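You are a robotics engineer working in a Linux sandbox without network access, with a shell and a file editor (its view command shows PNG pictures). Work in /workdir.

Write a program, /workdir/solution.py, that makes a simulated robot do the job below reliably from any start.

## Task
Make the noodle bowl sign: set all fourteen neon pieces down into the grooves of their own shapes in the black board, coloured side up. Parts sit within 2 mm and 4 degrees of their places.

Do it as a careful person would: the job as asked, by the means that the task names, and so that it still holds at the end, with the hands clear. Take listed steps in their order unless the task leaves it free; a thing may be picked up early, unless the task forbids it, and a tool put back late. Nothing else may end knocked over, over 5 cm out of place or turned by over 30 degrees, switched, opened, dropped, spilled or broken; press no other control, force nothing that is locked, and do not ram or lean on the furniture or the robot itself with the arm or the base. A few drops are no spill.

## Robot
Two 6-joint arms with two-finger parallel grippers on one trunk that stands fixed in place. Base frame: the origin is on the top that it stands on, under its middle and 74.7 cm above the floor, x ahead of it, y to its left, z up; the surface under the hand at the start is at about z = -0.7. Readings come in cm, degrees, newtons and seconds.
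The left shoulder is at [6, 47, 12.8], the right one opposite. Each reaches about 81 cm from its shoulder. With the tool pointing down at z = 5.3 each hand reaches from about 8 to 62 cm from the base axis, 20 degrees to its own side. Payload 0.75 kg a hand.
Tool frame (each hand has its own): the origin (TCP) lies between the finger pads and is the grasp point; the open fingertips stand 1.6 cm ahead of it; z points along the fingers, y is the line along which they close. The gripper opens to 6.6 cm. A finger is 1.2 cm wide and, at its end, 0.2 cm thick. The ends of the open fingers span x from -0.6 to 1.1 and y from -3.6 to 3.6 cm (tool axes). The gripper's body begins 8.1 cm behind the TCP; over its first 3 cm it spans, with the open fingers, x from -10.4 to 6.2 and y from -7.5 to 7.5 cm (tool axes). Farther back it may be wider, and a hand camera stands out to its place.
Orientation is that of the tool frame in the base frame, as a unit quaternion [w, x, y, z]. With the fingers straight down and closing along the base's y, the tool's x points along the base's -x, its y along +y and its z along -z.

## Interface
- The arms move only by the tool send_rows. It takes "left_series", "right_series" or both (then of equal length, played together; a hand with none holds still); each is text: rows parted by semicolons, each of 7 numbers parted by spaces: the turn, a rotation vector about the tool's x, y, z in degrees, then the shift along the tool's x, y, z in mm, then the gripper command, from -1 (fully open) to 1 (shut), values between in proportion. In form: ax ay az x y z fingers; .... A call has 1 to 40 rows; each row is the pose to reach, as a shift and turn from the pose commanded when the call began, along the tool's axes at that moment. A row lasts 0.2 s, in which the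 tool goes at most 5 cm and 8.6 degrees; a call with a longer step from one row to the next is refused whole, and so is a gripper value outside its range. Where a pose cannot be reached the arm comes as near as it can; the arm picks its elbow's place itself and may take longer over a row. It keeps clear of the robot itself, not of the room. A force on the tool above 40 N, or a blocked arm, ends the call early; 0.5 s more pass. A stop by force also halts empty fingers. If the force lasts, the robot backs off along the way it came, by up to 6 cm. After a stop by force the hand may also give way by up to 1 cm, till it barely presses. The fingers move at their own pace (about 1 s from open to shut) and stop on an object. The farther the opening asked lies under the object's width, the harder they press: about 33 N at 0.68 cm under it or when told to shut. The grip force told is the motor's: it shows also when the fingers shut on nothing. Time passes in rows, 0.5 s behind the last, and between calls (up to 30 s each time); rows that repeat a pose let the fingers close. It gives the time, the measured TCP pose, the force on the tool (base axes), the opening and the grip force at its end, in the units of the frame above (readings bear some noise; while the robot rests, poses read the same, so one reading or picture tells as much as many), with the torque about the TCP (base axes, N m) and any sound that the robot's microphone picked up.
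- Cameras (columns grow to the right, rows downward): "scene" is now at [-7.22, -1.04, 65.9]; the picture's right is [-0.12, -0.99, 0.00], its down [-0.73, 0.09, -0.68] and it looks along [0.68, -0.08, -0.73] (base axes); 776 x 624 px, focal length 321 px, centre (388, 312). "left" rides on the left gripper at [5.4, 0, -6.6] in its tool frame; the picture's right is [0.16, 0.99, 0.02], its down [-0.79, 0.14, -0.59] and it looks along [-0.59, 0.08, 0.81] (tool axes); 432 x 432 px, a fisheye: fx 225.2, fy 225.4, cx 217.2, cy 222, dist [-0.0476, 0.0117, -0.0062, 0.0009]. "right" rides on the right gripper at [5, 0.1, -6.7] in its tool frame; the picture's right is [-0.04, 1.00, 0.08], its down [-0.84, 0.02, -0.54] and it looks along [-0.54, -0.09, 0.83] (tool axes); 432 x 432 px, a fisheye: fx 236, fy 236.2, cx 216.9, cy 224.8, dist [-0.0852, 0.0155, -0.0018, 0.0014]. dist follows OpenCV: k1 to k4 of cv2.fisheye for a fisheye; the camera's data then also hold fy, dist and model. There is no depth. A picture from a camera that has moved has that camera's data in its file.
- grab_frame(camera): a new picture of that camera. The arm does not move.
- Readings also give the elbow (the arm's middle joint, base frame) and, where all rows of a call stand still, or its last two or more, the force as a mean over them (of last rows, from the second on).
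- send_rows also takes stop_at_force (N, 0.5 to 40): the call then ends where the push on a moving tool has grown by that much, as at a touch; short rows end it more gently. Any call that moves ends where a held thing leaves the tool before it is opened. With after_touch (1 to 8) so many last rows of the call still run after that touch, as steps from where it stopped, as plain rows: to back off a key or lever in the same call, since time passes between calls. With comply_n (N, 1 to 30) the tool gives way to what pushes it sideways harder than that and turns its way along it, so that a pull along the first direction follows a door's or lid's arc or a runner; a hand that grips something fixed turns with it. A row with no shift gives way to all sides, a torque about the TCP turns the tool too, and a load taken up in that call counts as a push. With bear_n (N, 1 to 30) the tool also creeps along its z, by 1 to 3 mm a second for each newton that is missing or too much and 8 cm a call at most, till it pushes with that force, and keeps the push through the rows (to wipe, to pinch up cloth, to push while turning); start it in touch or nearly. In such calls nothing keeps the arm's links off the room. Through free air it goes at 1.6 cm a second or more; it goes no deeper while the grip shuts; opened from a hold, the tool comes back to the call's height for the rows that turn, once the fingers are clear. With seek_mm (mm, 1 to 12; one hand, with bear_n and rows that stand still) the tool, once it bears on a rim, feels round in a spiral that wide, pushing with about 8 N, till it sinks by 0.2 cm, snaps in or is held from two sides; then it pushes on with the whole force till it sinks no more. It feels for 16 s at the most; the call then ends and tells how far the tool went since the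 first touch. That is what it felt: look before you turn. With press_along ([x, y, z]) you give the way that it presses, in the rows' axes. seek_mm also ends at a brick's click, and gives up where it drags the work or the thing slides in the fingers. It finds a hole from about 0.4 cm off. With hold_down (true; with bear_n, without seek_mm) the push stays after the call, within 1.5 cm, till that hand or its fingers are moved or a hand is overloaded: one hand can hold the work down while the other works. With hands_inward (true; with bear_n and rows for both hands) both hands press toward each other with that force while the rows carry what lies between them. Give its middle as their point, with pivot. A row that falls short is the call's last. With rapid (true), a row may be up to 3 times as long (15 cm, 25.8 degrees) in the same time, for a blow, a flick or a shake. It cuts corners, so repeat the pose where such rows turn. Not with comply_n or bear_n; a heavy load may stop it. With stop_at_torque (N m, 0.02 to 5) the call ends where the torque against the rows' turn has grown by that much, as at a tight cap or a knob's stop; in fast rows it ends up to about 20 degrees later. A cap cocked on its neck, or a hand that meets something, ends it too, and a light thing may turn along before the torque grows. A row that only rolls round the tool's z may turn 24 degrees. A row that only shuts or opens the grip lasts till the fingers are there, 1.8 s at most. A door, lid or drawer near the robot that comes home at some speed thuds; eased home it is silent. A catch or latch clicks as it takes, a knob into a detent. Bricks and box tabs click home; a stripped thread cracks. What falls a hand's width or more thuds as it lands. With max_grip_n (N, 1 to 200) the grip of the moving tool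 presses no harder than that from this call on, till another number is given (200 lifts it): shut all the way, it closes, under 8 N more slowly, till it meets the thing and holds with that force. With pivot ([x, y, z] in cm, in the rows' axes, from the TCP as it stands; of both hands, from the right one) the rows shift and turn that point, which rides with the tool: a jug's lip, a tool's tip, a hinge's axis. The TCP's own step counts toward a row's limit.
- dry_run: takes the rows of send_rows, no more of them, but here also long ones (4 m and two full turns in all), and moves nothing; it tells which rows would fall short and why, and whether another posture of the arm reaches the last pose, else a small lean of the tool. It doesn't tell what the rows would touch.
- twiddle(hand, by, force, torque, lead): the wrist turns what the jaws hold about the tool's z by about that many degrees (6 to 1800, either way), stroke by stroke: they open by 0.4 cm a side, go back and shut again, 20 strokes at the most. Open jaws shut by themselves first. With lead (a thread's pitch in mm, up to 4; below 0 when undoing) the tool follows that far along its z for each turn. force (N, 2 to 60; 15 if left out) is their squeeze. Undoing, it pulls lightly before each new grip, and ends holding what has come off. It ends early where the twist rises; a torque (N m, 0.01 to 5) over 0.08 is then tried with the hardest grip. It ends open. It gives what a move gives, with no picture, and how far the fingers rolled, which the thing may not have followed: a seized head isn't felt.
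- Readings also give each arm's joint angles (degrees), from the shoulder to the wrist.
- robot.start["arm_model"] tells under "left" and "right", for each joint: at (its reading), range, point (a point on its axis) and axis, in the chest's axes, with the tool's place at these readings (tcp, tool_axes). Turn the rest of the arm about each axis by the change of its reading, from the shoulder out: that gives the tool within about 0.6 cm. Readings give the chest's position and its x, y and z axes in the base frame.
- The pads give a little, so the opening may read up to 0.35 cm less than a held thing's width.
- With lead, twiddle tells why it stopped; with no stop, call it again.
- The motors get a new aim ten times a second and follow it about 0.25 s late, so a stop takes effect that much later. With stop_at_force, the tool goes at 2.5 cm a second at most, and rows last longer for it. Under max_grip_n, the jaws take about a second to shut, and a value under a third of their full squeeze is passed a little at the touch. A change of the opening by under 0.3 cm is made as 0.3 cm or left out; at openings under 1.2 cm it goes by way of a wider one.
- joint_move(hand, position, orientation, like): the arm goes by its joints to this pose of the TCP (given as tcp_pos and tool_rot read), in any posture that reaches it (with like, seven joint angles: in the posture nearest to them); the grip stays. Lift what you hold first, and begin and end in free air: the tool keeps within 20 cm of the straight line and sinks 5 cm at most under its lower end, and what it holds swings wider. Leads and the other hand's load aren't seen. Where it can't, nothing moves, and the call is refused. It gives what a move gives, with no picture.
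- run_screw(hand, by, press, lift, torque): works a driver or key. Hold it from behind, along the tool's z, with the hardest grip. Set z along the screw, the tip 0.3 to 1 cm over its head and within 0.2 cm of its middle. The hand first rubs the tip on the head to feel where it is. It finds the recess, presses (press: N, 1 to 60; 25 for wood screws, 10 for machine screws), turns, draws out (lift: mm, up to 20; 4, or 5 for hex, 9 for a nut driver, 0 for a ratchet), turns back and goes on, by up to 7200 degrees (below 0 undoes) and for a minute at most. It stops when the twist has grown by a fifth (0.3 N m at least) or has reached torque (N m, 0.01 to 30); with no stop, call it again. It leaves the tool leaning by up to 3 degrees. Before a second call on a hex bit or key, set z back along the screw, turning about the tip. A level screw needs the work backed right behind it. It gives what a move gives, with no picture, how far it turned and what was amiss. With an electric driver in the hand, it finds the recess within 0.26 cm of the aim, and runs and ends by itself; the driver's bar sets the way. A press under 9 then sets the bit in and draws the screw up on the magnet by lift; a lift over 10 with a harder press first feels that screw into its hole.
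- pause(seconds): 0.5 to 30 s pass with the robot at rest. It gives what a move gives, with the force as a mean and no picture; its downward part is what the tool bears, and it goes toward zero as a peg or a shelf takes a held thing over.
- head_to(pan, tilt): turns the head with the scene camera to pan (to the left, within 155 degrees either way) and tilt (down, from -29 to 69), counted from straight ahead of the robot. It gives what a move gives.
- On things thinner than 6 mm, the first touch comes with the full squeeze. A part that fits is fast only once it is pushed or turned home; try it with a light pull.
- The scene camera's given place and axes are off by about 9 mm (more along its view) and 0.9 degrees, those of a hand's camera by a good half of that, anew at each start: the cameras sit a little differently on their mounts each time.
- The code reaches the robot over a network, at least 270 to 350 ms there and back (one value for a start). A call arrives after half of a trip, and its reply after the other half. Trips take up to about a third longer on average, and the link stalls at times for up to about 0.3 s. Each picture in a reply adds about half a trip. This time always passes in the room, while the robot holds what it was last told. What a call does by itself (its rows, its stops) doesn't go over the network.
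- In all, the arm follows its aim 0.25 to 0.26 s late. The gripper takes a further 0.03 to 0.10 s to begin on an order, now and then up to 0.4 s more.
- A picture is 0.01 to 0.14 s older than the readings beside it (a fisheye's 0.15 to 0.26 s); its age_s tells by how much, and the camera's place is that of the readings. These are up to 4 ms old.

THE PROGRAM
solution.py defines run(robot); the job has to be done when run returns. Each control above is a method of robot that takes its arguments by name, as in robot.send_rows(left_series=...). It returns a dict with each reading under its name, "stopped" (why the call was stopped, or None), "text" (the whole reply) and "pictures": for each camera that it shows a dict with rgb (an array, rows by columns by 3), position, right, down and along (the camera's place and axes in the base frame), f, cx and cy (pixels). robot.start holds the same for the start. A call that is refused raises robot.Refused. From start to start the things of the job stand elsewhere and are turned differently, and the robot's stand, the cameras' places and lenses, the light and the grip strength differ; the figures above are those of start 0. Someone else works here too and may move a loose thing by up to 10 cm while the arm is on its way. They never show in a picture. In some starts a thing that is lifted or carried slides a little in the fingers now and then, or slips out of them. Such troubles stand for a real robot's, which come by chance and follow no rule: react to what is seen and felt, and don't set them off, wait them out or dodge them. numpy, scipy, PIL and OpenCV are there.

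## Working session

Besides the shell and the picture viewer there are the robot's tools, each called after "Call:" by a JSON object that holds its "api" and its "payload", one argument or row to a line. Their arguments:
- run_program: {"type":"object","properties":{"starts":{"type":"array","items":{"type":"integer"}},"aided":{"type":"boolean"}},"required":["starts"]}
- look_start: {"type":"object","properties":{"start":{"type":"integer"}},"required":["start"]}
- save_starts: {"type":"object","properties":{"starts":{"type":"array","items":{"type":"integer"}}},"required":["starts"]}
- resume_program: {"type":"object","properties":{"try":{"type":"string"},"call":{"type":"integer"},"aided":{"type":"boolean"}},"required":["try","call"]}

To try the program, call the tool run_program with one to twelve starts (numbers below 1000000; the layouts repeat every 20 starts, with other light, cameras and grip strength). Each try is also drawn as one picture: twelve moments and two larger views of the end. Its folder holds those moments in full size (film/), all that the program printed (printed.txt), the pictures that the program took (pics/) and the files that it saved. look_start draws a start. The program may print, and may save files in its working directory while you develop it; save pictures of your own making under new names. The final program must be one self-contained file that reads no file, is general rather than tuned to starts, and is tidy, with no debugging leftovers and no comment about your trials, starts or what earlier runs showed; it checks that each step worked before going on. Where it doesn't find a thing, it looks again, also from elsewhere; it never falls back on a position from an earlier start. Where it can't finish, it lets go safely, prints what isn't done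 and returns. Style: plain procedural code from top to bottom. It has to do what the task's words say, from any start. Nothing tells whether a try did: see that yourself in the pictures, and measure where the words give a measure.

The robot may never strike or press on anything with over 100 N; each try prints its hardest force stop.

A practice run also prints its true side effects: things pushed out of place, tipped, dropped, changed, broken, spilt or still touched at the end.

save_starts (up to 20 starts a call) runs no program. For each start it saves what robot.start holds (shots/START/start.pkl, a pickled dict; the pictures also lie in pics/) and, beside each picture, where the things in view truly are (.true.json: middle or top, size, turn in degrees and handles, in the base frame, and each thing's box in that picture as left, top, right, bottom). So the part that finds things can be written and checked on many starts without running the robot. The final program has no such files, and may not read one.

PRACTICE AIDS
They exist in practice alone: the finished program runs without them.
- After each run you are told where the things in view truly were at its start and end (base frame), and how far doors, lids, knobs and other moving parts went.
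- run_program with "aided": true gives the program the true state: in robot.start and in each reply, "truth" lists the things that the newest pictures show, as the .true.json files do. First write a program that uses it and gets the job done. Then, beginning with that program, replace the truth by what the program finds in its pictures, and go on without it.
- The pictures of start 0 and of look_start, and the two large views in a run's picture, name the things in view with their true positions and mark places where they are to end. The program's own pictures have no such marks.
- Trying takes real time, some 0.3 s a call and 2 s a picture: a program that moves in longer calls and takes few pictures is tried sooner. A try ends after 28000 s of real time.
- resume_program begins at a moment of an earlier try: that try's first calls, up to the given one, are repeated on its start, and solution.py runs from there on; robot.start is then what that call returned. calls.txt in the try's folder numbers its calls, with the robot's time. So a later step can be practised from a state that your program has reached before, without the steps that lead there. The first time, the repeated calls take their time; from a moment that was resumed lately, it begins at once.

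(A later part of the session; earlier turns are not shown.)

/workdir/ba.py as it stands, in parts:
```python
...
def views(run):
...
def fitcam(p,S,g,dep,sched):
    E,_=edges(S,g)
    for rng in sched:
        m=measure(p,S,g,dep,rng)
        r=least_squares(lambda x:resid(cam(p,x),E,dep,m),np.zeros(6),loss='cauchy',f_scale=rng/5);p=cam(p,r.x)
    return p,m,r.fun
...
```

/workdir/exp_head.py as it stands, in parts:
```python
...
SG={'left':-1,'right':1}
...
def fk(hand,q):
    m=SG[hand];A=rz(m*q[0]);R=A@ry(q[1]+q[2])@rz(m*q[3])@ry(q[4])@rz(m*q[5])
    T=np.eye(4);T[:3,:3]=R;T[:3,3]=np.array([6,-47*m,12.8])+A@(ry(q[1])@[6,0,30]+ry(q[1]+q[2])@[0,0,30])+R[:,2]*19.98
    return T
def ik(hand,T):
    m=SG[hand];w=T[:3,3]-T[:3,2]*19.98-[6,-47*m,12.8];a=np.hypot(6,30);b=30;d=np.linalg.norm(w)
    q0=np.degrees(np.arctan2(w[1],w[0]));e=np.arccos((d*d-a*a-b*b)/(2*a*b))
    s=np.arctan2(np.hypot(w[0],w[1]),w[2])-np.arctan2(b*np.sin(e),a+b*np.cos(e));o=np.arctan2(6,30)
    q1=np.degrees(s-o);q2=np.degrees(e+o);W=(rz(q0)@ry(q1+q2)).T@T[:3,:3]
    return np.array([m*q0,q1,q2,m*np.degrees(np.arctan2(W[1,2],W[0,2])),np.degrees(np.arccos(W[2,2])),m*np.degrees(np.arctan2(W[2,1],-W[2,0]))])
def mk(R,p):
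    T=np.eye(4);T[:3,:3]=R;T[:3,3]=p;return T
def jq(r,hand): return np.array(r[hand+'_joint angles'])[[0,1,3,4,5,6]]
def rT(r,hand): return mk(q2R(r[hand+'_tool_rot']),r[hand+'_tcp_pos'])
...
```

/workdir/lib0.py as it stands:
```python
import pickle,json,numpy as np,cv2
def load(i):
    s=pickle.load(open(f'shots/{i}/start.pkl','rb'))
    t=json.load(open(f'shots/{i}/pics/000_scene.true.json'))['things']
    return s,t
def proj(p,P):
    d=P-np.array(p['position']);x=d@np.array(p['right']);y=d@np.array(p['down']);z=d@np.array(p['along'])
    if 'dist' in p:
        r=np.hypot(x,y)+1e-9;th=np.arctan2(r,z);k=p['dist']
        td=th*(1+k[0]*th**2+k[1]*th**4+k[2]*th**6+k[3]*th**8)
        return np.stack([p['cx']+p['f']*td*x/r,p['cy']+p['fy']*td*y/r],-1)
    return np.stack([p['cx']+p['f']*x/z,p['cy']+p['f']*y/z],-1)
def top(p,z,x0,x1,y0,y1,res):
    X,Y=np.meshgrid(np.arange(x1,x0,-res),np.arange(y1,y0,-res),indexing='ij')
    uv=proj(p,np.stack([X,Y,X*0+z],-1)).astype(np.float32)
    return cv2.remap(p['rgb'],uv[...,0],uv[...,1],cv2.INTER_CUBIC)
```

```bash
cd /workdir && cat > an2.py <<'E'
from ba import *
from exp_head import fk,ik,jq,rT,mk
np.set_printoptions(linewidth=200,suppress=True,precision=2)
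S,g,dep,_=pickle.load(open('ba.pkl','rb'))
def cT(p): return mk(np.array([p[k] for k in('right','down','along')]).T,p['position'])
def setT(p,T):
    q=dict(p);q['position']=T[:3,3];q['right'],q['down'],q['along']=T[:3,:3].T;return q
out={}
for run in ('runs/004_start0','runs/004_start7'):
  L=pickle.load(open(run+'/log.pkl','rb'));V=views(run)
  b=load(int(run.split('start')[1]))[1][0];sc=(b['size'][0]+b['size'][1])/70
  B=mk(Rot.from_euler('z',b['yaw'],degrees=True).as_matrix(),[*b['centre'][:2],b['foot_top_z'][1]])
  for hand in ('left','right'):
    rv=np.zeros(3);D=[]
    for p in V:
        if p['id'][0]!=hand: continue
        i=p['id'][1];d=L[i-1][3];tcp=(np.linalg.inv(B)@rT(d,hand))[:3,3]/sc
        best=None
        for tr in range(12):
            r0=rv+(np.random.normal(0,.05,3) if tr else 0)
            R=Rot.from_rotvec(r0).as_matrix();q=setT(p,mk(R,tcp-R@tcp)@cT(p))
            q,m,f=fitcam(q,S,g,dep,(20,20,14,10,6,4,3,2));s=(abs(f)<.4).sum()
            if best is None or s>best[0]:best=(s,q,np.median(abs(f)))
            if best[2]<.2 and best[0]>150:break
        if best[2]>.2: print('bad',i);continue
        T=cT(best[1]);rv=Rot.from_matrix(T[:3,:3]@cT(p)[:3,:3].T).as_rotvec();T[:3,3]*=sc
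        D.append((L[i][2],B@T,cT(L[i][3]['pictures'][hand]),rT(d,hand),jq(d,hand),d['cmd'][hand]))
    out[run,hand]=D
pickle.dump(out,open('poses.pkl','wb'))
E
time python3 an2.py
cat > an3.py <<'E'
from exp_head import *
from scipy.optimize import least_squares
np.set_printoptions(linewidth=200,suppress=True,precision=2)
out=pickle.load(open('poses.pkl','rb'))
inv=np.linalg.inv
def ex(x): return mk(Rot.from_rotvec(x[3:],degrees=True).as_matrix(),x[:3])
def lg(T): return np.r_[T[:3,3],Rot.from_matrix(T[:3,:3]).as_rotvec(degrees=True)]
for (run,hand),D in out.items():
    X=np.mean([inv(d[3])@d[2] for d in D],0);X=ex(lg(X))
    Q=[ik(hand,ex(lg(d[2]))@inv(X)) for d in D]
    def err(x,mode):
        o=[]
        for d,q in zip(D,Q):
            if mode==0: T=fk(hand,q+x[12:18])
            elif mode==1:
                T=fk(hand,q);T[:3,:3]=Rot.from_rotvec(x[12:15],degrees=True).as_matrix()@T[:3,:3]
            else:
                T0=fk(hand,q);r=np.hypot(T0[0,3]-6,abs(T0[1,3]+47*SG[hand]))
                T=fk(hand,q+x[12:18]+np.array([0,x[18]*np.sin(np.radians(q[1]+11.3))+x[19]*np.sin(np.radians(q[1]+q[2])),x[20]*np.sin(np.radians(q[1]+q[2])),0,x[21]*np.sin(np.radians(q[1]+q[2]+q[4])),0]))
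            T=ex(x[:6])@T;M=d[1]@inv(ex(x[6:12])@X)
            o.append(np.r_[(M[:3,3]-T[:3,3])*10,Rot.from_matrix(M[:3,:3]@T[:3,:3].T).as_rotvec(degrees=True)])
        return np.array(o)
    tags=np.array([d[0] for d in D]);w=np.where(tags=='pose',1,.3)[:,None]*[1,1,1,3,3,3]
    for mode in (0,1,2):
        r=least_squares(lambda x:np.r_[(err(x,mode)*w).ravel(),x*.02],np.zeros(22))
        e=err(r.x,mode)
        print(run,hand,mode,'base',r.x[:6],'cam',r.x[6:12],'dq',r.x[12:]);print('     ',*[(t,e[tags==t].std(0)) for t in('pose','step','still','dither')])
E
python3 an3.py
```

```text
bad 3
bad 9
bad 15
bad 17
bad 19
bad 21
bad 23
bad 27
bad 29
bad 31
bad 33
bad 37
bad 39
bad 43
bad 45
bad 47
bad 51
bad 53
bad 56
bad 58
bad 60
bad 64
bad 66
bad 68
bad 70
bad 72
bad 74
bad 76
bad 78
bad 80
bad 82
bad 84
bad 86
bad 88
bad 90
bad 92
bad 94
bad 96
bad 98
bad 100
bad 102
bad 104
bad 106
bad 108
bad 110
bad 112
bad 114
bad 116
bad 118
bad 120
bad 122
bad 124
bad 126
bad 128
bad 130
bad 132
bad 134
bad 136
bad 138
bad 140
bad 142
bad 144
bad 146
bad 148
bad 150
bad 152
bad 154
bad 156
bad 158
bad 162
bad 164
runs/004_start0 left 0 base [-0.88 -0.49 -1.38  1.43  0.54 -0.48] cam [ 0.22  0.02 -0.38 -0.82 -0.78 -0.39] dq [ 1.14 -0.98 -0.26 -6.7  -0.04  0.39  0.    0.    0.    0.  ]
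      ('pose', array([0.38, 0.34, 0.24, 0.11, 0.11, 0.09])) ('step', array([0.1 , 0.14, 0.11, 0.03, 0.02, 0.01])) ('still', array([0.03, 0.02, 0.  , 0.01, 0.01, 0.  ])) ('dither', array([0.09, 0.14, 0.11, 0.02, 0.02, 0.01]))
runs/004_start0 left 1 base [ 0.37 -0.54 -0.34  0.46 -0.27 -0.02] cam [ 0.18 -0.05 -0.15 -0.77 -0.66 -1.11] dq [ 3.02 -5.6  -2.33  0.    0.    0.    0.    0.    0.    0.  ]
      ('pose', array([1.85, 1.58, 2.3 , 0.82, 0.36, 0.79])) ('step', array([0.18, 0.2 , 0.25, 0.06, 0.03, 0.08])) ('still', array([0.03, 0.02, 0.  , 0.01, 0.01, 0.  ])) ('dither', array([0.22, 0.16, 0.19, 0.07, 0.03, 0.12]))
runs/004_start0 left 2 base [-0.87 -0.54 -1.64  1.47  0.55 -0.47] cam [ 0.22  0.02 -0.46 -0.8  -0.78 -0.36] dq [ 1.11 -2.75  1.53 -6.69  0.15  0.36  0.17  1.46 -1.83 -0.33]
      ('pose', array([0.37, 0.34, 0.21, 0.1 , 0.1 , 0.1 ])) ('step', array([0.1 , 0.14, 0.11, 0.03, 0.02, 0.01])) ('still', array([0.03, 0.02, 0.  , 0.01, 0.01, 0.  ])) ('dither', array([0.09, 0.13, 0.12, 0.03, 0.02, 0.01]))
runs/004_start0 right 0 base [-0.07 -0.43  0.02  0.14 -0.04 -0.43] cam [0.18 0.38 0.26 0.36 0.17 1.16] dq [-0.33 -0.   -0.04  3.54 -1.57  1.17  0.    0.    0.    0.  ]
      ('pose', array([0.35, 0.26, 0.17, 0.07, 0.09, 0.06])) ('step', array([0.09, 0.12, 0.14, 0.01, 0.02, 0.01])) ('still', array([0.01, 0.01, 0.01, 0.  , 0.  , 0.  ])) ('dither', array([0.08, 0.11, 0.07, 0.01, 0.02, 0.01]))
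runs/004_start0 right 1 base [-0.47  0.27 -0.25  0.98 -0.43  0.29] cam [0.18 0.36 0.09 0.53 0.22 1.33] dq [ 2.53  2.23 -2.52  0.    0.    0.    0.    0.    0.    0.  ]
      ('pose', array([1.35, 1.33, 2.27, 0.36, 0.64, 0.49])) ('step', array([0.16, 0.13, 0.15, 0.03, 0.03, 0.05])) ('still', array([0.01, 0.01, 0.01, 0.  , 0.  , 0.  ])) ('dither', array([0.15, 0.14, 0.16, 0.03, 0.03, 0.05]))
runs/004_start0 right 2 base [-0.07 -0.43  0.    0.14 -0.03 -0.43] cam [0.18 0.38 0.24 0.36 0.17 1.16] dq [-0.33  0.37 -0.4   3.53 -1.59  1.17  0.04 -0.45  0.42 -0.11]
      ('pose', array([0.35, 0.26, 0.16, 0.07, 0.09, 0.06])) ('step', array([0.09, 0.12, 0.14, 0.01, 0.01, 0.01])) ('still', array([0.01, 0.01, 0.01, 0.  , 0.  , 0.  ])) ('dither', array([0.08, 0.11, 0.07, 0.01, 0.02, 0.01]))
runs/004_start7 left 0 base [-0.69 -0.31 -0.67  0.7   0.31 -0.29] cam [ 0.22 -0.06  0.41 -0.59 -0.16  0.17] dq [ 0.82 -0.57  0.16 -4.17 -1.27 -0.17  0.    0.    0.    0.  ]
      ('pose', array([0.32, 0.25, 0.15, 0.17, 0.1 , 0.04])) ('step', array([0., 0., 0., 0., 0., 0.])) ('still', array([nan, nan, nan, nan, nan, nan])) ('dither', array([nan, nan, nan, nan, nan, nan]))
runs/004_start7 left 1 base [ 0.29 -0.94 -0.35 -0.23 -0.2   0.33] cam [ 0.28  0.    0.52 -0.59  0.06 -0.33] dq [ 1.37 -3.98 -1.96  0.    0.    0.    0.    0.    0.    0.  ]
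      ('pose', array([1.07, 0.48, 1.59, 0.48, 0.2 , 0.27])) ('step', array([0., 0., 0., 0., 0., 0.])) ('still', array([nan, nan, nan, nan, nan, nan])) ('dither', array([nan, nan, nan, nan, nan, nan]))
runs/004_start7 left 2 base [-0.73 -0.24 -0.7   0.63  0.43 -0.3 ] cam [ 0.23 -0.06  0.24 -0.59 -0.19  0.14] dq [ 0.88 -0.06  0.53 -4.28 -1.33 -0.14 -0.35 -0.07 -0.54 -0.47]
      ('pose', array([0.34, 0.26, 0.2 , 0.11, 0.1 , 0.04])) ('step', array([0., 0., 0., 0., 0., 0.])) ('still', array([nan, nan, nan, nan, nan, nan])) ('dither', array([nan, nan, nan, nan, nan, nan]))
runs/004_start7 right 0 base [ 0.33 -0.17 -0.6  -0.57  0.34  0.29] cam [ 0.22  0.03 -0.42  0.07 -0.04  0.25] dq [-0.01 -0.69  0.1  -0.5   1.66  0.23  0.    0.    0.    0.  ]
      ('pose', array([0.33, 0.42, 0.31, 0.1 , 0.08, 0.03])) ('step', array([0.11, 0.13, 0.12, 0.02, 0.02, 0.01])) ('still', array([0.  , 0.01, 0.01, 0.  , 0.  , 0.  ])) ('dither', array([0.12, 0.12, 0.1 , 0.02, 0.02, 0.01]))
runs/004_start7 right 1 base [ 0.18 -0.68  0.01 -0.63  0.16  0.15] cam [ 0.19  0.05 -0.23  0.02 -0.07  0.55] dq [-1.06  0.37  0.16  0.    0.    0.    0.    0.    0.    0.  ]
      ('pose', array([1.14, 0.83, 0.88, 0.11, 0.27, 0.28])) ('step', array([0.12, 0.13, 0.12, 0.02, 0.03, 0.02])) ('still', array([0.  , 0.01, 0.01, 0.  , 0.  , 0.  ])) ('dither', array([0.13, 0.14, 0.1 , 0.02, 0.02, 0.03]))
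runs/004_start7 right 2 base [ 0.36 -0.15 -0.66 -0.58  0.35  0.28] cam [ 0.22  0.03 -0.45  0.07 -0.05  0.23] dq [ 0.   -0.67  0.06 -0.5   1.67  0.25  0.1  -0.16  0.11 -0.14]
      ('pose', array([0.32, 0.43, 0.29, 0.1 , 0.08, 0.03])) ('step', array([0.11, 0.13, 0.12, 0.02, 0.02, 0.01])) ('still', array([0.  , 0.01, 0.01, 0.  , 0.  , 0.  ])) ('dither', array([0.12, 0.12, 0.1 , 0.02, 0.02, 0.01]))
real	2m55.446s
user	2m54.905s
sys	0m0.644s
numpy/_core/_methods.py:222: RuntimeWarning: Degrees of freedom <= 0 for slice
  ret = _var(a, axis=axis, dtype=dtype, out=out, ddof=ddof,
numpy/_core/_methods.py:180: RuntimeWarning: invalid value encountered in divide
  arrmean = um.true_divide(arrmean, div, out=arrmean,
numpy/_core/_methods.py:211: RuntimeWarning: invalid value encountered in divide
  ret = um.true_divide(
```

```bash
cd /workdir && python3 -c "
from lib0 import *
ims=[]
for r in ('runs/004_start0','runs/004_start7'):
  L=pickle.load(open(r+'/log.pkl','rb'))
  for c in ('left','right'):
    g=[d['pictures'][c]['rgb'][:,:,::-1] for n,kw,tag,d in L if tag=='grip' and c in d['pictures']]
    ims.append(np.hstack([g[k] for k in (6,2,4,5)]))
cv2.imwrite('v/a.png',(255*(np.vstack(ims)/255.)**.7).astype(np.uint8))
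"
cat > an4.py <<'E'
from exp_head import *
from scipy.optimize import least_squares
np.set_printoptions(linewidth=200,suppress=True,precision=2)
out=pickle.load(open('poses.pkl','rb'))
inv=np.linalg.inv
def ex(x): return mk(Rot.from_rotvec(x[3:],degrees=True).as_matrix(),x[:3])
def lg(T): return np.r_[T[:3,3],Rot.from_matrix(T[:3,:3]).as_rotvec(degrees=True)]
for (run,hand),D in out.items():
    X=np.mean([inv(d[3])@d[2] for d in D],0);X=ex(lg(X));print(lg(X),np.std([lg(inv(X)@inv(d[3])@d[2]) for d in D],0))
    D=[d for d in D if d[0]=='pose']
    Q=[ik(hand,ex(lg(d[2]))@inv(X)) for d in D]
    def err(x):
        o=[]
        for d,q in zip(D,Q):
            T=fk(hand,q+x[12:18]+np.array([0,x[18]*np.sin(np.radians(q[1]+11.3))+x[19]*np.sin(np.radians(q[1]+q[2])),x[20]*np.sin(np.radians(q[1]+q[2])),0,x[21]*np.sin(np.radians(q[1]+q[2]+q[4])),0]))
            sh=mk(np.eye(3),[6,-47*SG[hand],12.8])
            T=sh@ex(x[:6])@inv(sh)@T;C=d[1].copy();C[:3,3]=(C[:3,3]-[36,-5,0])*(1+x[22]/100)+[36,-5,0];M=C@inv(ex(x[6:12])@X)
            o.append(np.r_[(M[:3,3]-T[:3,3])*10,Rot.from_matrix(M[:3,:3]@T[:3,:3].T).as_rotvec(degrees=True)])
        return np.array(o)
    w=[1,1,1,3,3,3]
    for nm,fix in (('all',[]),('notilt',[3,4,5,18,19,20,21]),('sag',[3,4,5]),('nobase',[0,1,2,3,4,5])):
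        pw=np.full(23,.05);pw[fix]=100
        r=least_squares(lambda x:np.r_[(err(x)*w).ravel(),x*pw],np.zeros(23))
        e=err(r.x)
        print(run[-1],hand,nm,'base',r.x[:6],'cam',r.x[6:12],'dq',r.x[12:],e.std(0))
E
python3 an4.py
```

```text
[  5.38  -0.02  -6.67 -29.32 -26.44  77.27] [0.02 0.02 0.01 0.05 0.06 0.06]
0 left all base [-0.41 -0.81 -0.21  1.43  0.49 -0.79] cam [ 0.24  0.03 -0.45 -0.81 -0.78 -0.36] dq [ 0.8  -1.02  1.53 -6.65  0.02  0.37  0.2   0.04 -1.99 -0.33  0.55] [0.27 0.24 0.24 0.1  0.09 0.09]
0 left notilt base [-0.42 -0.79 -0.09  0.   -0.   -0.  ] cam [ 0.24  0.03 -0.39 -0.84 -0.75 -0.41] dq [ 1.67  0.71 -0.43 -6.87 -0.07  0.41  0.    0.    0.   -0.    0.52] [0.28 0.24 0.51 0.13 0.21 0.07]
0 left sag base [-0.42 -0.81 -0.26  0.   -0.   -0.  ] cam [ 0.24  0.03 -0.46 -0.82 -0.75 -0.39] dq [ 1.66 -2.08  2.05 -6.87  0.09  0.39 -0.06  2.81 -2.6  -0.29  0.47] [0.29 0.24 0.51 0.11 0.2  0.08]
0 left nobase base [-0.   -0.01  0.    0.   -0.   -0.  ] cam [ 0.24  0.05 -0.65 -0.84 -0.7  -0.73] dq [  2.42  -7.72  12.51  -6.9    0.55   0.73  -0.71  10.42 -14.98  -0.39   0.89] [1.01 0.84 0.53 0.16 0.24 0.1 ]
[  4.98   0.14  -6.71 -21.71 -30.09  87.73] [0.02 0.02 0.02 0.06 0.06 0.05]
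0 right all base [-0.47 -0.57  0.05  0.16 -0.04 -0.38] cam [0.2  0.38 0.25 0.36 0.19 1.16] dq [-0.39  0.39  0.33  3.55 -1.64  1.16 -0.03 -0.22 -0.47 -0.16  0.36] [0.28 0.17 0.19 0.06 0.08 0.05]
0 right notilt base [-0.46 -0.56  0.04  0.    0.   -0.  ] cam [0.2  0.38 0.26 0.36 0.18 1.15] dq [-0.78 -0.02 -0.12  3.61 -1.62  1.15 -0.   -0.   -0.   -0.    0.31] [0.28 0.16 0.2  0.07 0.09 0.06]
0 right sag base [-0.46 -0.58  0.05  0.    0.   -0.  ] cam [0.2  0.38 0.25 0.36 0.18 1.16] dq [-0.77  0.14  0.24  3.6  -1.64  1.16 -0.02 -0.1  -0.38 -0.15  0.35] [0.28 0.17 0.2  0.06 0.09 0.06]
0 right nobase base [-0.01 -0.01 -0.    0.    0.   -0.  ] cam [0.19 0.41 0.31 0.4  0.14 1.17] dq [-0.74  3.74 -6.35  3.6  -2.37  1.17  0.64 -5.58  8.61 -0.03 -0.33] [1.02 1.11 0.26 0.15 0.13 0.13]
[  4.59  -0.84  -6.43 -29.63 -24.84  88.17] [0.02 0.02 0.02 0.07 0.05 0.04]
7 left all base [-0.4  -0.32  0.11  0.62  0.35 -0.59] cam [ 0.25 -0.06  0.22 -0.59 -0.2   0.12] dq [ 0.59  0.16  0.17 -4.21 -1.74 -0.12 -0.27 -0.14  0.08 -0.48  0.37] [0.31 0.27 0.17 0.11 0.1  0.04]
7 left notilt base [-0.42 -0.43  0.15  0.   -0.   -0.  ] cam [ 0.24 -0.06  0.4  -0.63 -0.16  0.15] dq [ 1.13  0.28  0.42 -4.2  -1.66 -0.15 -0.    0.    0.   -0.    0.36] [0.27 0.24 0.24 0.16 0.15 0.04]
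7 left sag base [-0.4  -0.3   0.12  0.    0.   -0.  ] cam [ 0.26 -0.07  0.23 -0.63 -0.18  0.12] dq [ 1.18  0.25 -0.03 -4.18 -1.76 -0.12 -0.33  0.53  0.26 -0.47  0.4 ] [0.33 0.27 0.21 0.08 0.14 0.04]
7 left nobase base [-0. -0. -0.  0. -0. -0.] cam [ 0.28 -0.1   0.23 -0.59 -0.18 -0.11] dq [ 1.68  0.86  0.37 -4.15 -1.24  0.11 -0.59  0.43 -0.9  -0.37  0.27] [0.53 0.52 0.22 0.06 0.15 0.05]
[  4.99   0.57  -6.79 -25.94 -29.16  95.5 ] [0.02 0.02 0.02 0.05 0.04 0.06]
7 right all base [ 0.61 -0.07 -0.   -0.53  0.32  0.14] cam [ 0.25  0.04 -0.44  0.07 -0.06  0.25] dq [ 0.14 -0.81  1.18 -0.53  1.59  0.25 -0.01  0.34 -1.19 -0.21  0.47] [0.28 0.29 0.29 0.09 0.08 0.03]
7 right notilt base [ 0.61 -0.02 -0.03 -0.   -0.    0.  ] cam [ 0.24  0.04 -0.43  0.07 -0.03  0.25] dq [ 0.28  0.02  0.11 -0.57  1.59  0.25 -0.   -0.   -0.   -0.    0.4 ] [0.29 0.31 0.32 0.11 0.13 0.02]
7 right sag base [ 0.59 -0.05  0.   -0.   -0.    0.  ] cam [ 0.25  0.04 -0.44  0.07 -0.03  0.25] dq [ 0.28 -0.01  1.33 -0.57  1.58  0.25 -0.02  0.12 -1.31 -0.19  0.49] [0.3  0.31 0.31 0.1  0.13 0.02]
7 right nobase base [ 0.01  0.    0.   -0.    0.   -0.  ] cam [ 0.26  0.01 -0.43  0.04  0.   -0.04] dq [-0.28 -3.24  6.45 -0.6   1.91 -0.04 -0.27  4.13 -7.56 -0.08  0.74] [0.69 1.11 0.37 0.15 0.15 0.08]
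```

View /workdir/v/a.png

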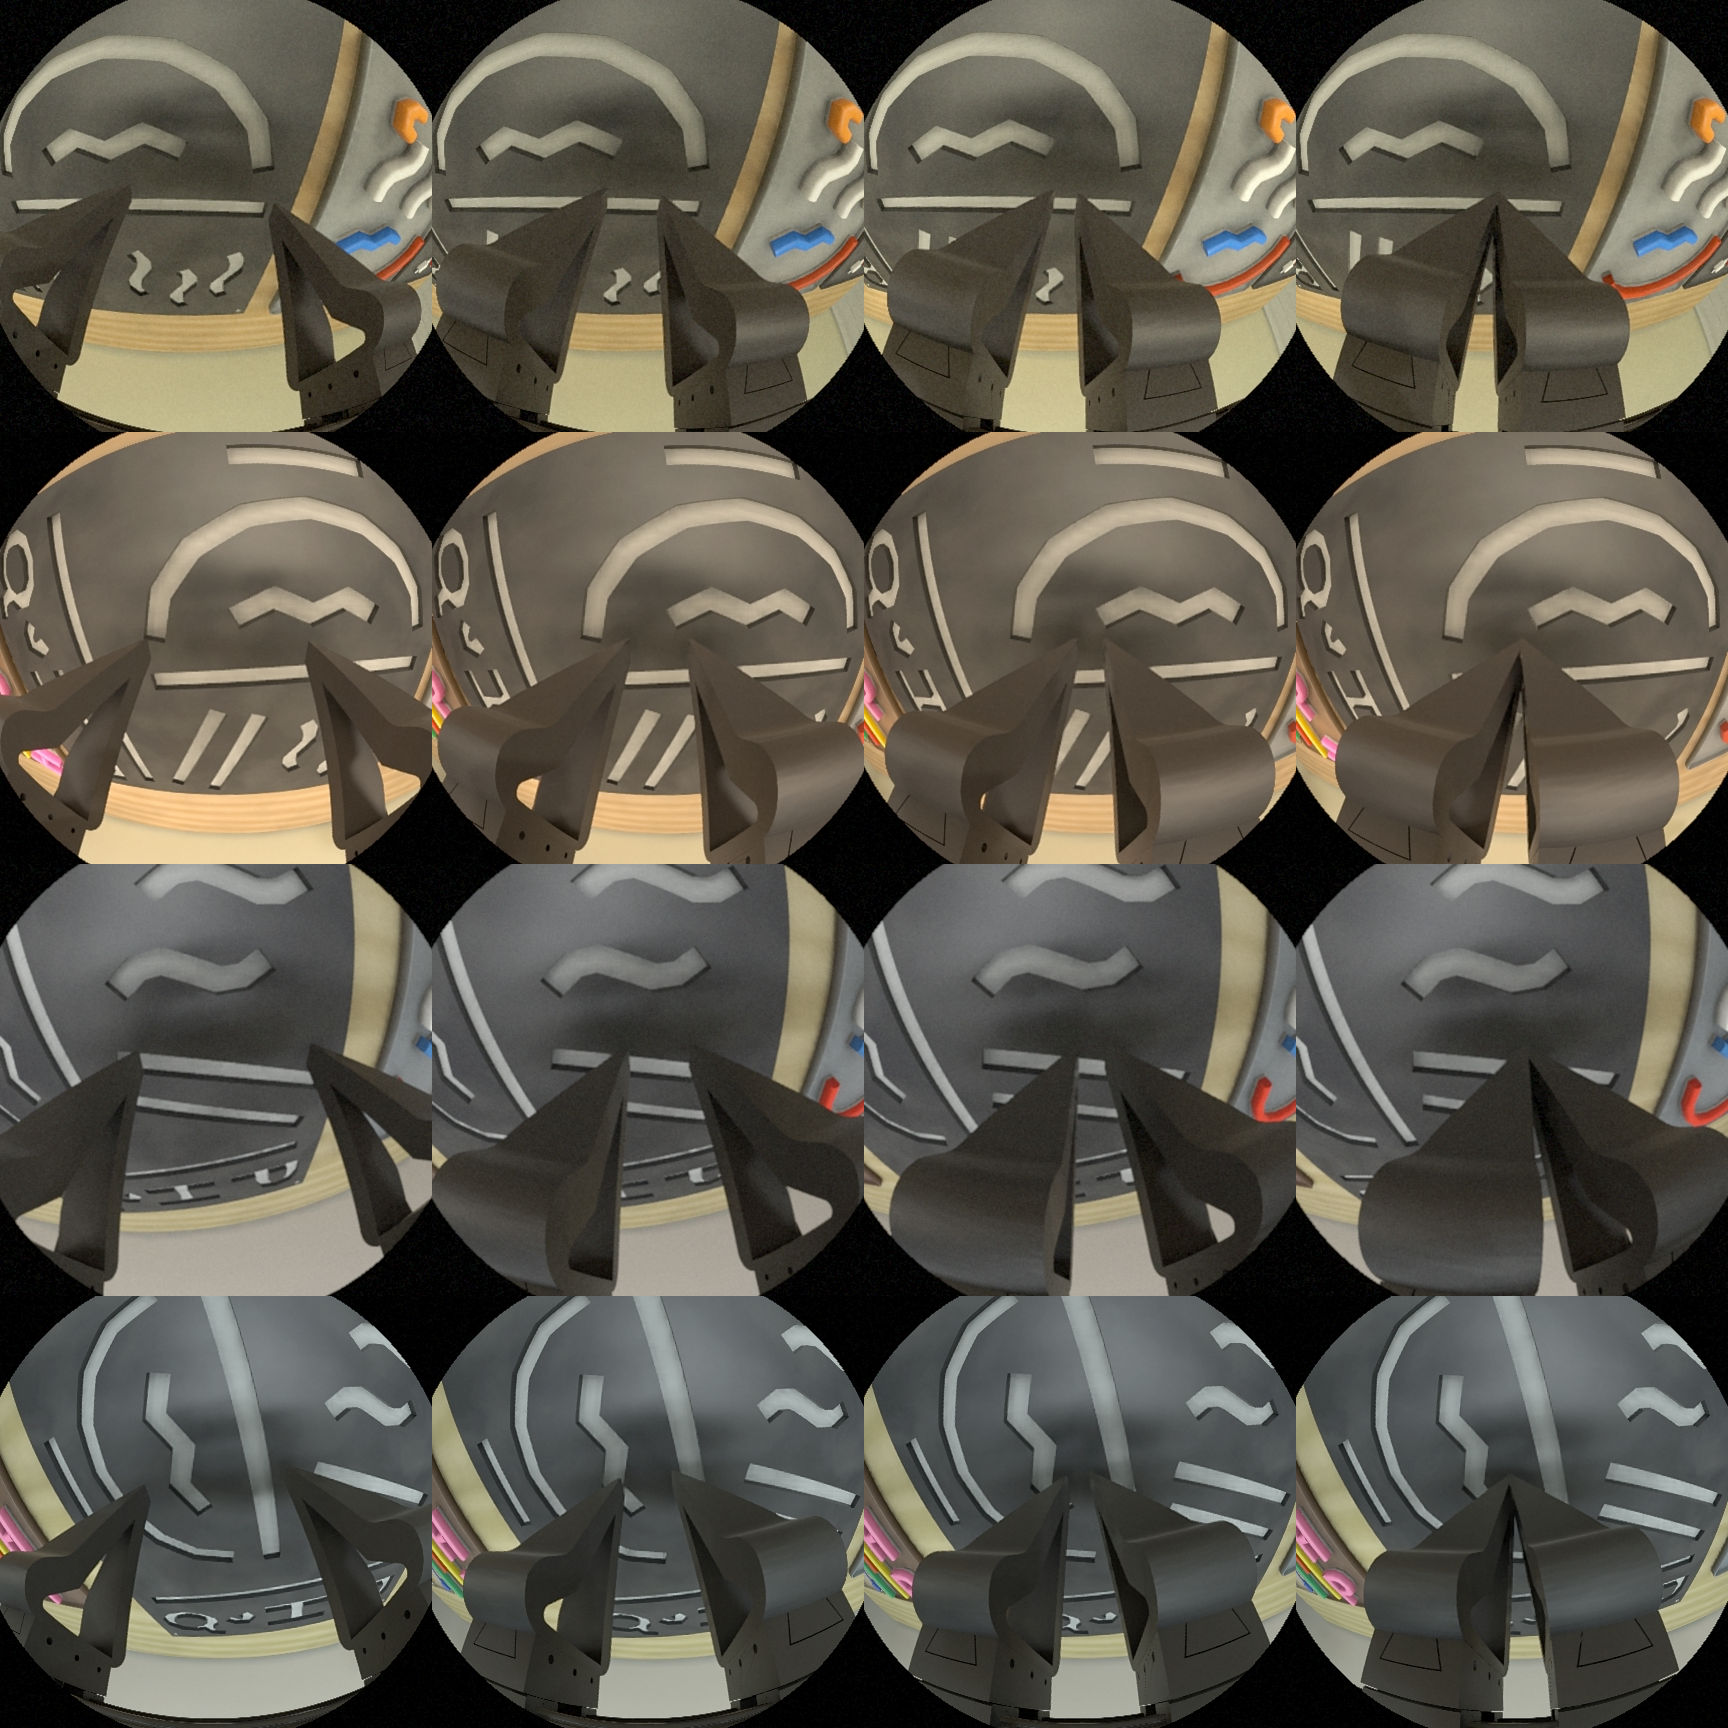

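Call:
{"api": "save_starts", "payload": {
  "starts": [20,21,22,23,24,25,26,27,28,29,30,31,32,33,34,35,36,37,38,39]
}}

```text
shots/20: start.pkl, pics/000_scene.true.json, pics/000_right.true.json, pics/000_left.true.json
shots/21: start.pkl, pics/000_scene.true.json, pics/000_right.true.json, pics/000_left.true.json
shots/22: start.pkl, pics/000_scene.true.json, pics/000_right.true.json, pics/000_left.true.json
shots/23: start.pkl, pics/000_scene.true.json, pics/000_right.true.json, pics/000_left.true.json
shots/24: start.pkl, pics/000_scene.true.json, pics/000_right.true.json, pics/000_left.true.json
shots/25: start.pkl, pics/000_scene.true.json, pics/000_right.true.json, pics/000_left.true.json
shots/26: start.pkl, pics/000_scene.true.json, pics/000_right.true.json, pics/000_left.true.json
shots/27: start.pkl, pics/000_scene.true.json, pics/000_right.true.json, pics/000_left.true.json
shots/28: start.pkl, pics/000_scene.true.json, pics/000_right.true.json, pics/000_left.true.json
shots/29: start.pkl, pics/000_scene.true.json, pics/000_right.true.json, pics/000_left.true.json
shots/30: start.pkl, pics/000_scene.true.json, pics/000_right.true.json, pics/000_left.true.json
shots/31: start.pkl, pics/000_scene.true.json, pics/000_right.true.json, pics/000_left.true.json
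shots/32: start.pkl, pics/000_scene.true.json, pics/000_right.true.json, pics/000_left.true.json
shots/33: start.pkl, pics/000_scene.true.json, pics/000_right.true.json, pics/000_left.true.json
shots/34: start.pkl, pics/000_scene.true.json, pics/000_right.true.json, pics/000_left.true.json
shots/35: start.pkl, pics/000_scene.true.json, pics/000_right.true.json, pics/000_left.true.json
shots/36: start.pkl, pics/000_scene.true.json, pics/000_right.true.json, pics/000_left.true.json
shots/37: start.pkl, pics/000_scene.true.json, pics/000_right.true.json, pics/000_left.true.json
shots/38: start.pkl, pics/000_scene.true.json, pics/000_right.true.json, pics/000_left.true.json
shots/39: start.pkl, pics/000_scene.true.json, pics/000_right.true.json, pics/000_left.true.json
```

```bash
cd /workdir && cat > an5.py <<'E'
from lib0 import *
from exp_head import *
for i in (0,2,19):
    for j in (i,i+20):
        s,t=load(j);print(j,[(x['centre'],x['yaw']) for x in t[:4]],t[0]['size'])
print([ (j,x['name']) for j in range(40) for x in load(j)[1] if x['tilt']])
def ex(x): return mk(Rot.from_rotvec(x[3:],degrees=True).as_matrix(),x[:3])
C={('0','left'):([5.38,-.02,-6.67,-29.32,-26.44,77.27],[.24,.03,-.42,-.82,-.77,-.38]),('0','right'):([4.98,.14,-6.71,-21.71,-30.09,87.73],[.2,.38,.25,.36,.18,1.16]),
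('7','left'):([4.59,-.84,-6.43,-29.63,-24.84,88.17],[.25,-.06,.4,-.6,-.18,.13]),('7','right'):([4.99,.57,-6.79,-25.94,-29.16,95.5],[.25,.04,-.44,.07,-.04,.25])}
ims=[]
for (r,c),(X,dx) in C.items():
    L=pickle.load(open(f'runs/004_start{r}/log.pkl','rb'))
    ps=[d['pictures'][c] for n,kw,tag,d in L if tag=='pose' and c in d['pictures']]
    im=np.mean([p['rgb'] for p in ps],0);im=(255*(im/im.max())**.7).astype(np.uint8)
    T=ex(np.array(dx))@ex(np.array(X));p=dict(ps[0]);p['position']=T[:3,3];p['right'],p['down'],p['along']=T[:3,:3].T
    row=[]
    for sg in (-1,1):
        Xg,Z=np.meshgrid(np.arange(-3,3,1/75),np.arange(-3.4,2.6,1/75))
        uv=proj(p,np.stack([Xg,Xg*0+3.3*sg,Z],-1)).astype(np.float32)
        o=cv2.remap(im,uv[...,0],uv[...,1],cv2.INTER_CUBIC)[:450,:450,::-1].copy()
        for x in range(-2,3):
            for z in(-3,-2,-1,0,1,1.6):cv2.circle(o,(int((x+3)*75),int((z+3.4)*75)),2,(0,0,255) if x or z else (0,255,0),-1)
        row.append(o)
    ims.append(np.hstack(row))
cv2.imwrite('v/a.png',np.vstack([np.hstack(ims[:2]),np.hstack(ims[2:])]))
E
python3 an5.py
```

```text
0 [([35.8, -7.4, -0.1], -91.0), ([45.9, 28.2, 0.7], 107.0), ([38.1, -45.7, 0.7], -3.0), ([22.7, 32.4, 0.7], 72.0)] [39.2, 33.0, 1.2]
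20 [([35.8, -7.4, -0.1], -91.0), ([45.8, 28.2, 0.7], 107.0), ([38.1, -45.7, 0.7], -3.0), ([22.6, 32.4, 0.7], 72.0)] [39.2, 33.0, 1.2]
2 [([41.7, 3.1, 0.0], 14.0), ([46.2, 37.9, 0.7], -88.0), ([37.1, -34.2, 0.7], -2.0), ([26.3, 36.5, 0.7], 60.0)] [37.1, 31.2, 1.2]
22 [([41.7, 3.1, 0.0], 14.0), ([46.2, 38.0, 0.7], -88.0), ([37.1, -34.2, 0.7], -2.0), ([26.3, 36.5, 0.7], 60.0)] [37.1, 31.2, 1.2]
19 [([45.6, 5.6, -0.4], -169.0), ([46.7, 38.2, 0.4], -97.0), ([41.9, -32.6, 0.4], -178.0), ([23.2, 42.0, 0.4], 72.0)] [36.8, 31.0, 1.2]
39 [([45.6, 5.6, -0.4], -169.0), ([46.7, 38.2, 0.4], -97.0), ([41.9, -32.6, 0.4], -178.0), ([23.2, 42.0, 0.4], 72.0)] [36.8, 31.0, 1.2]
[]
```

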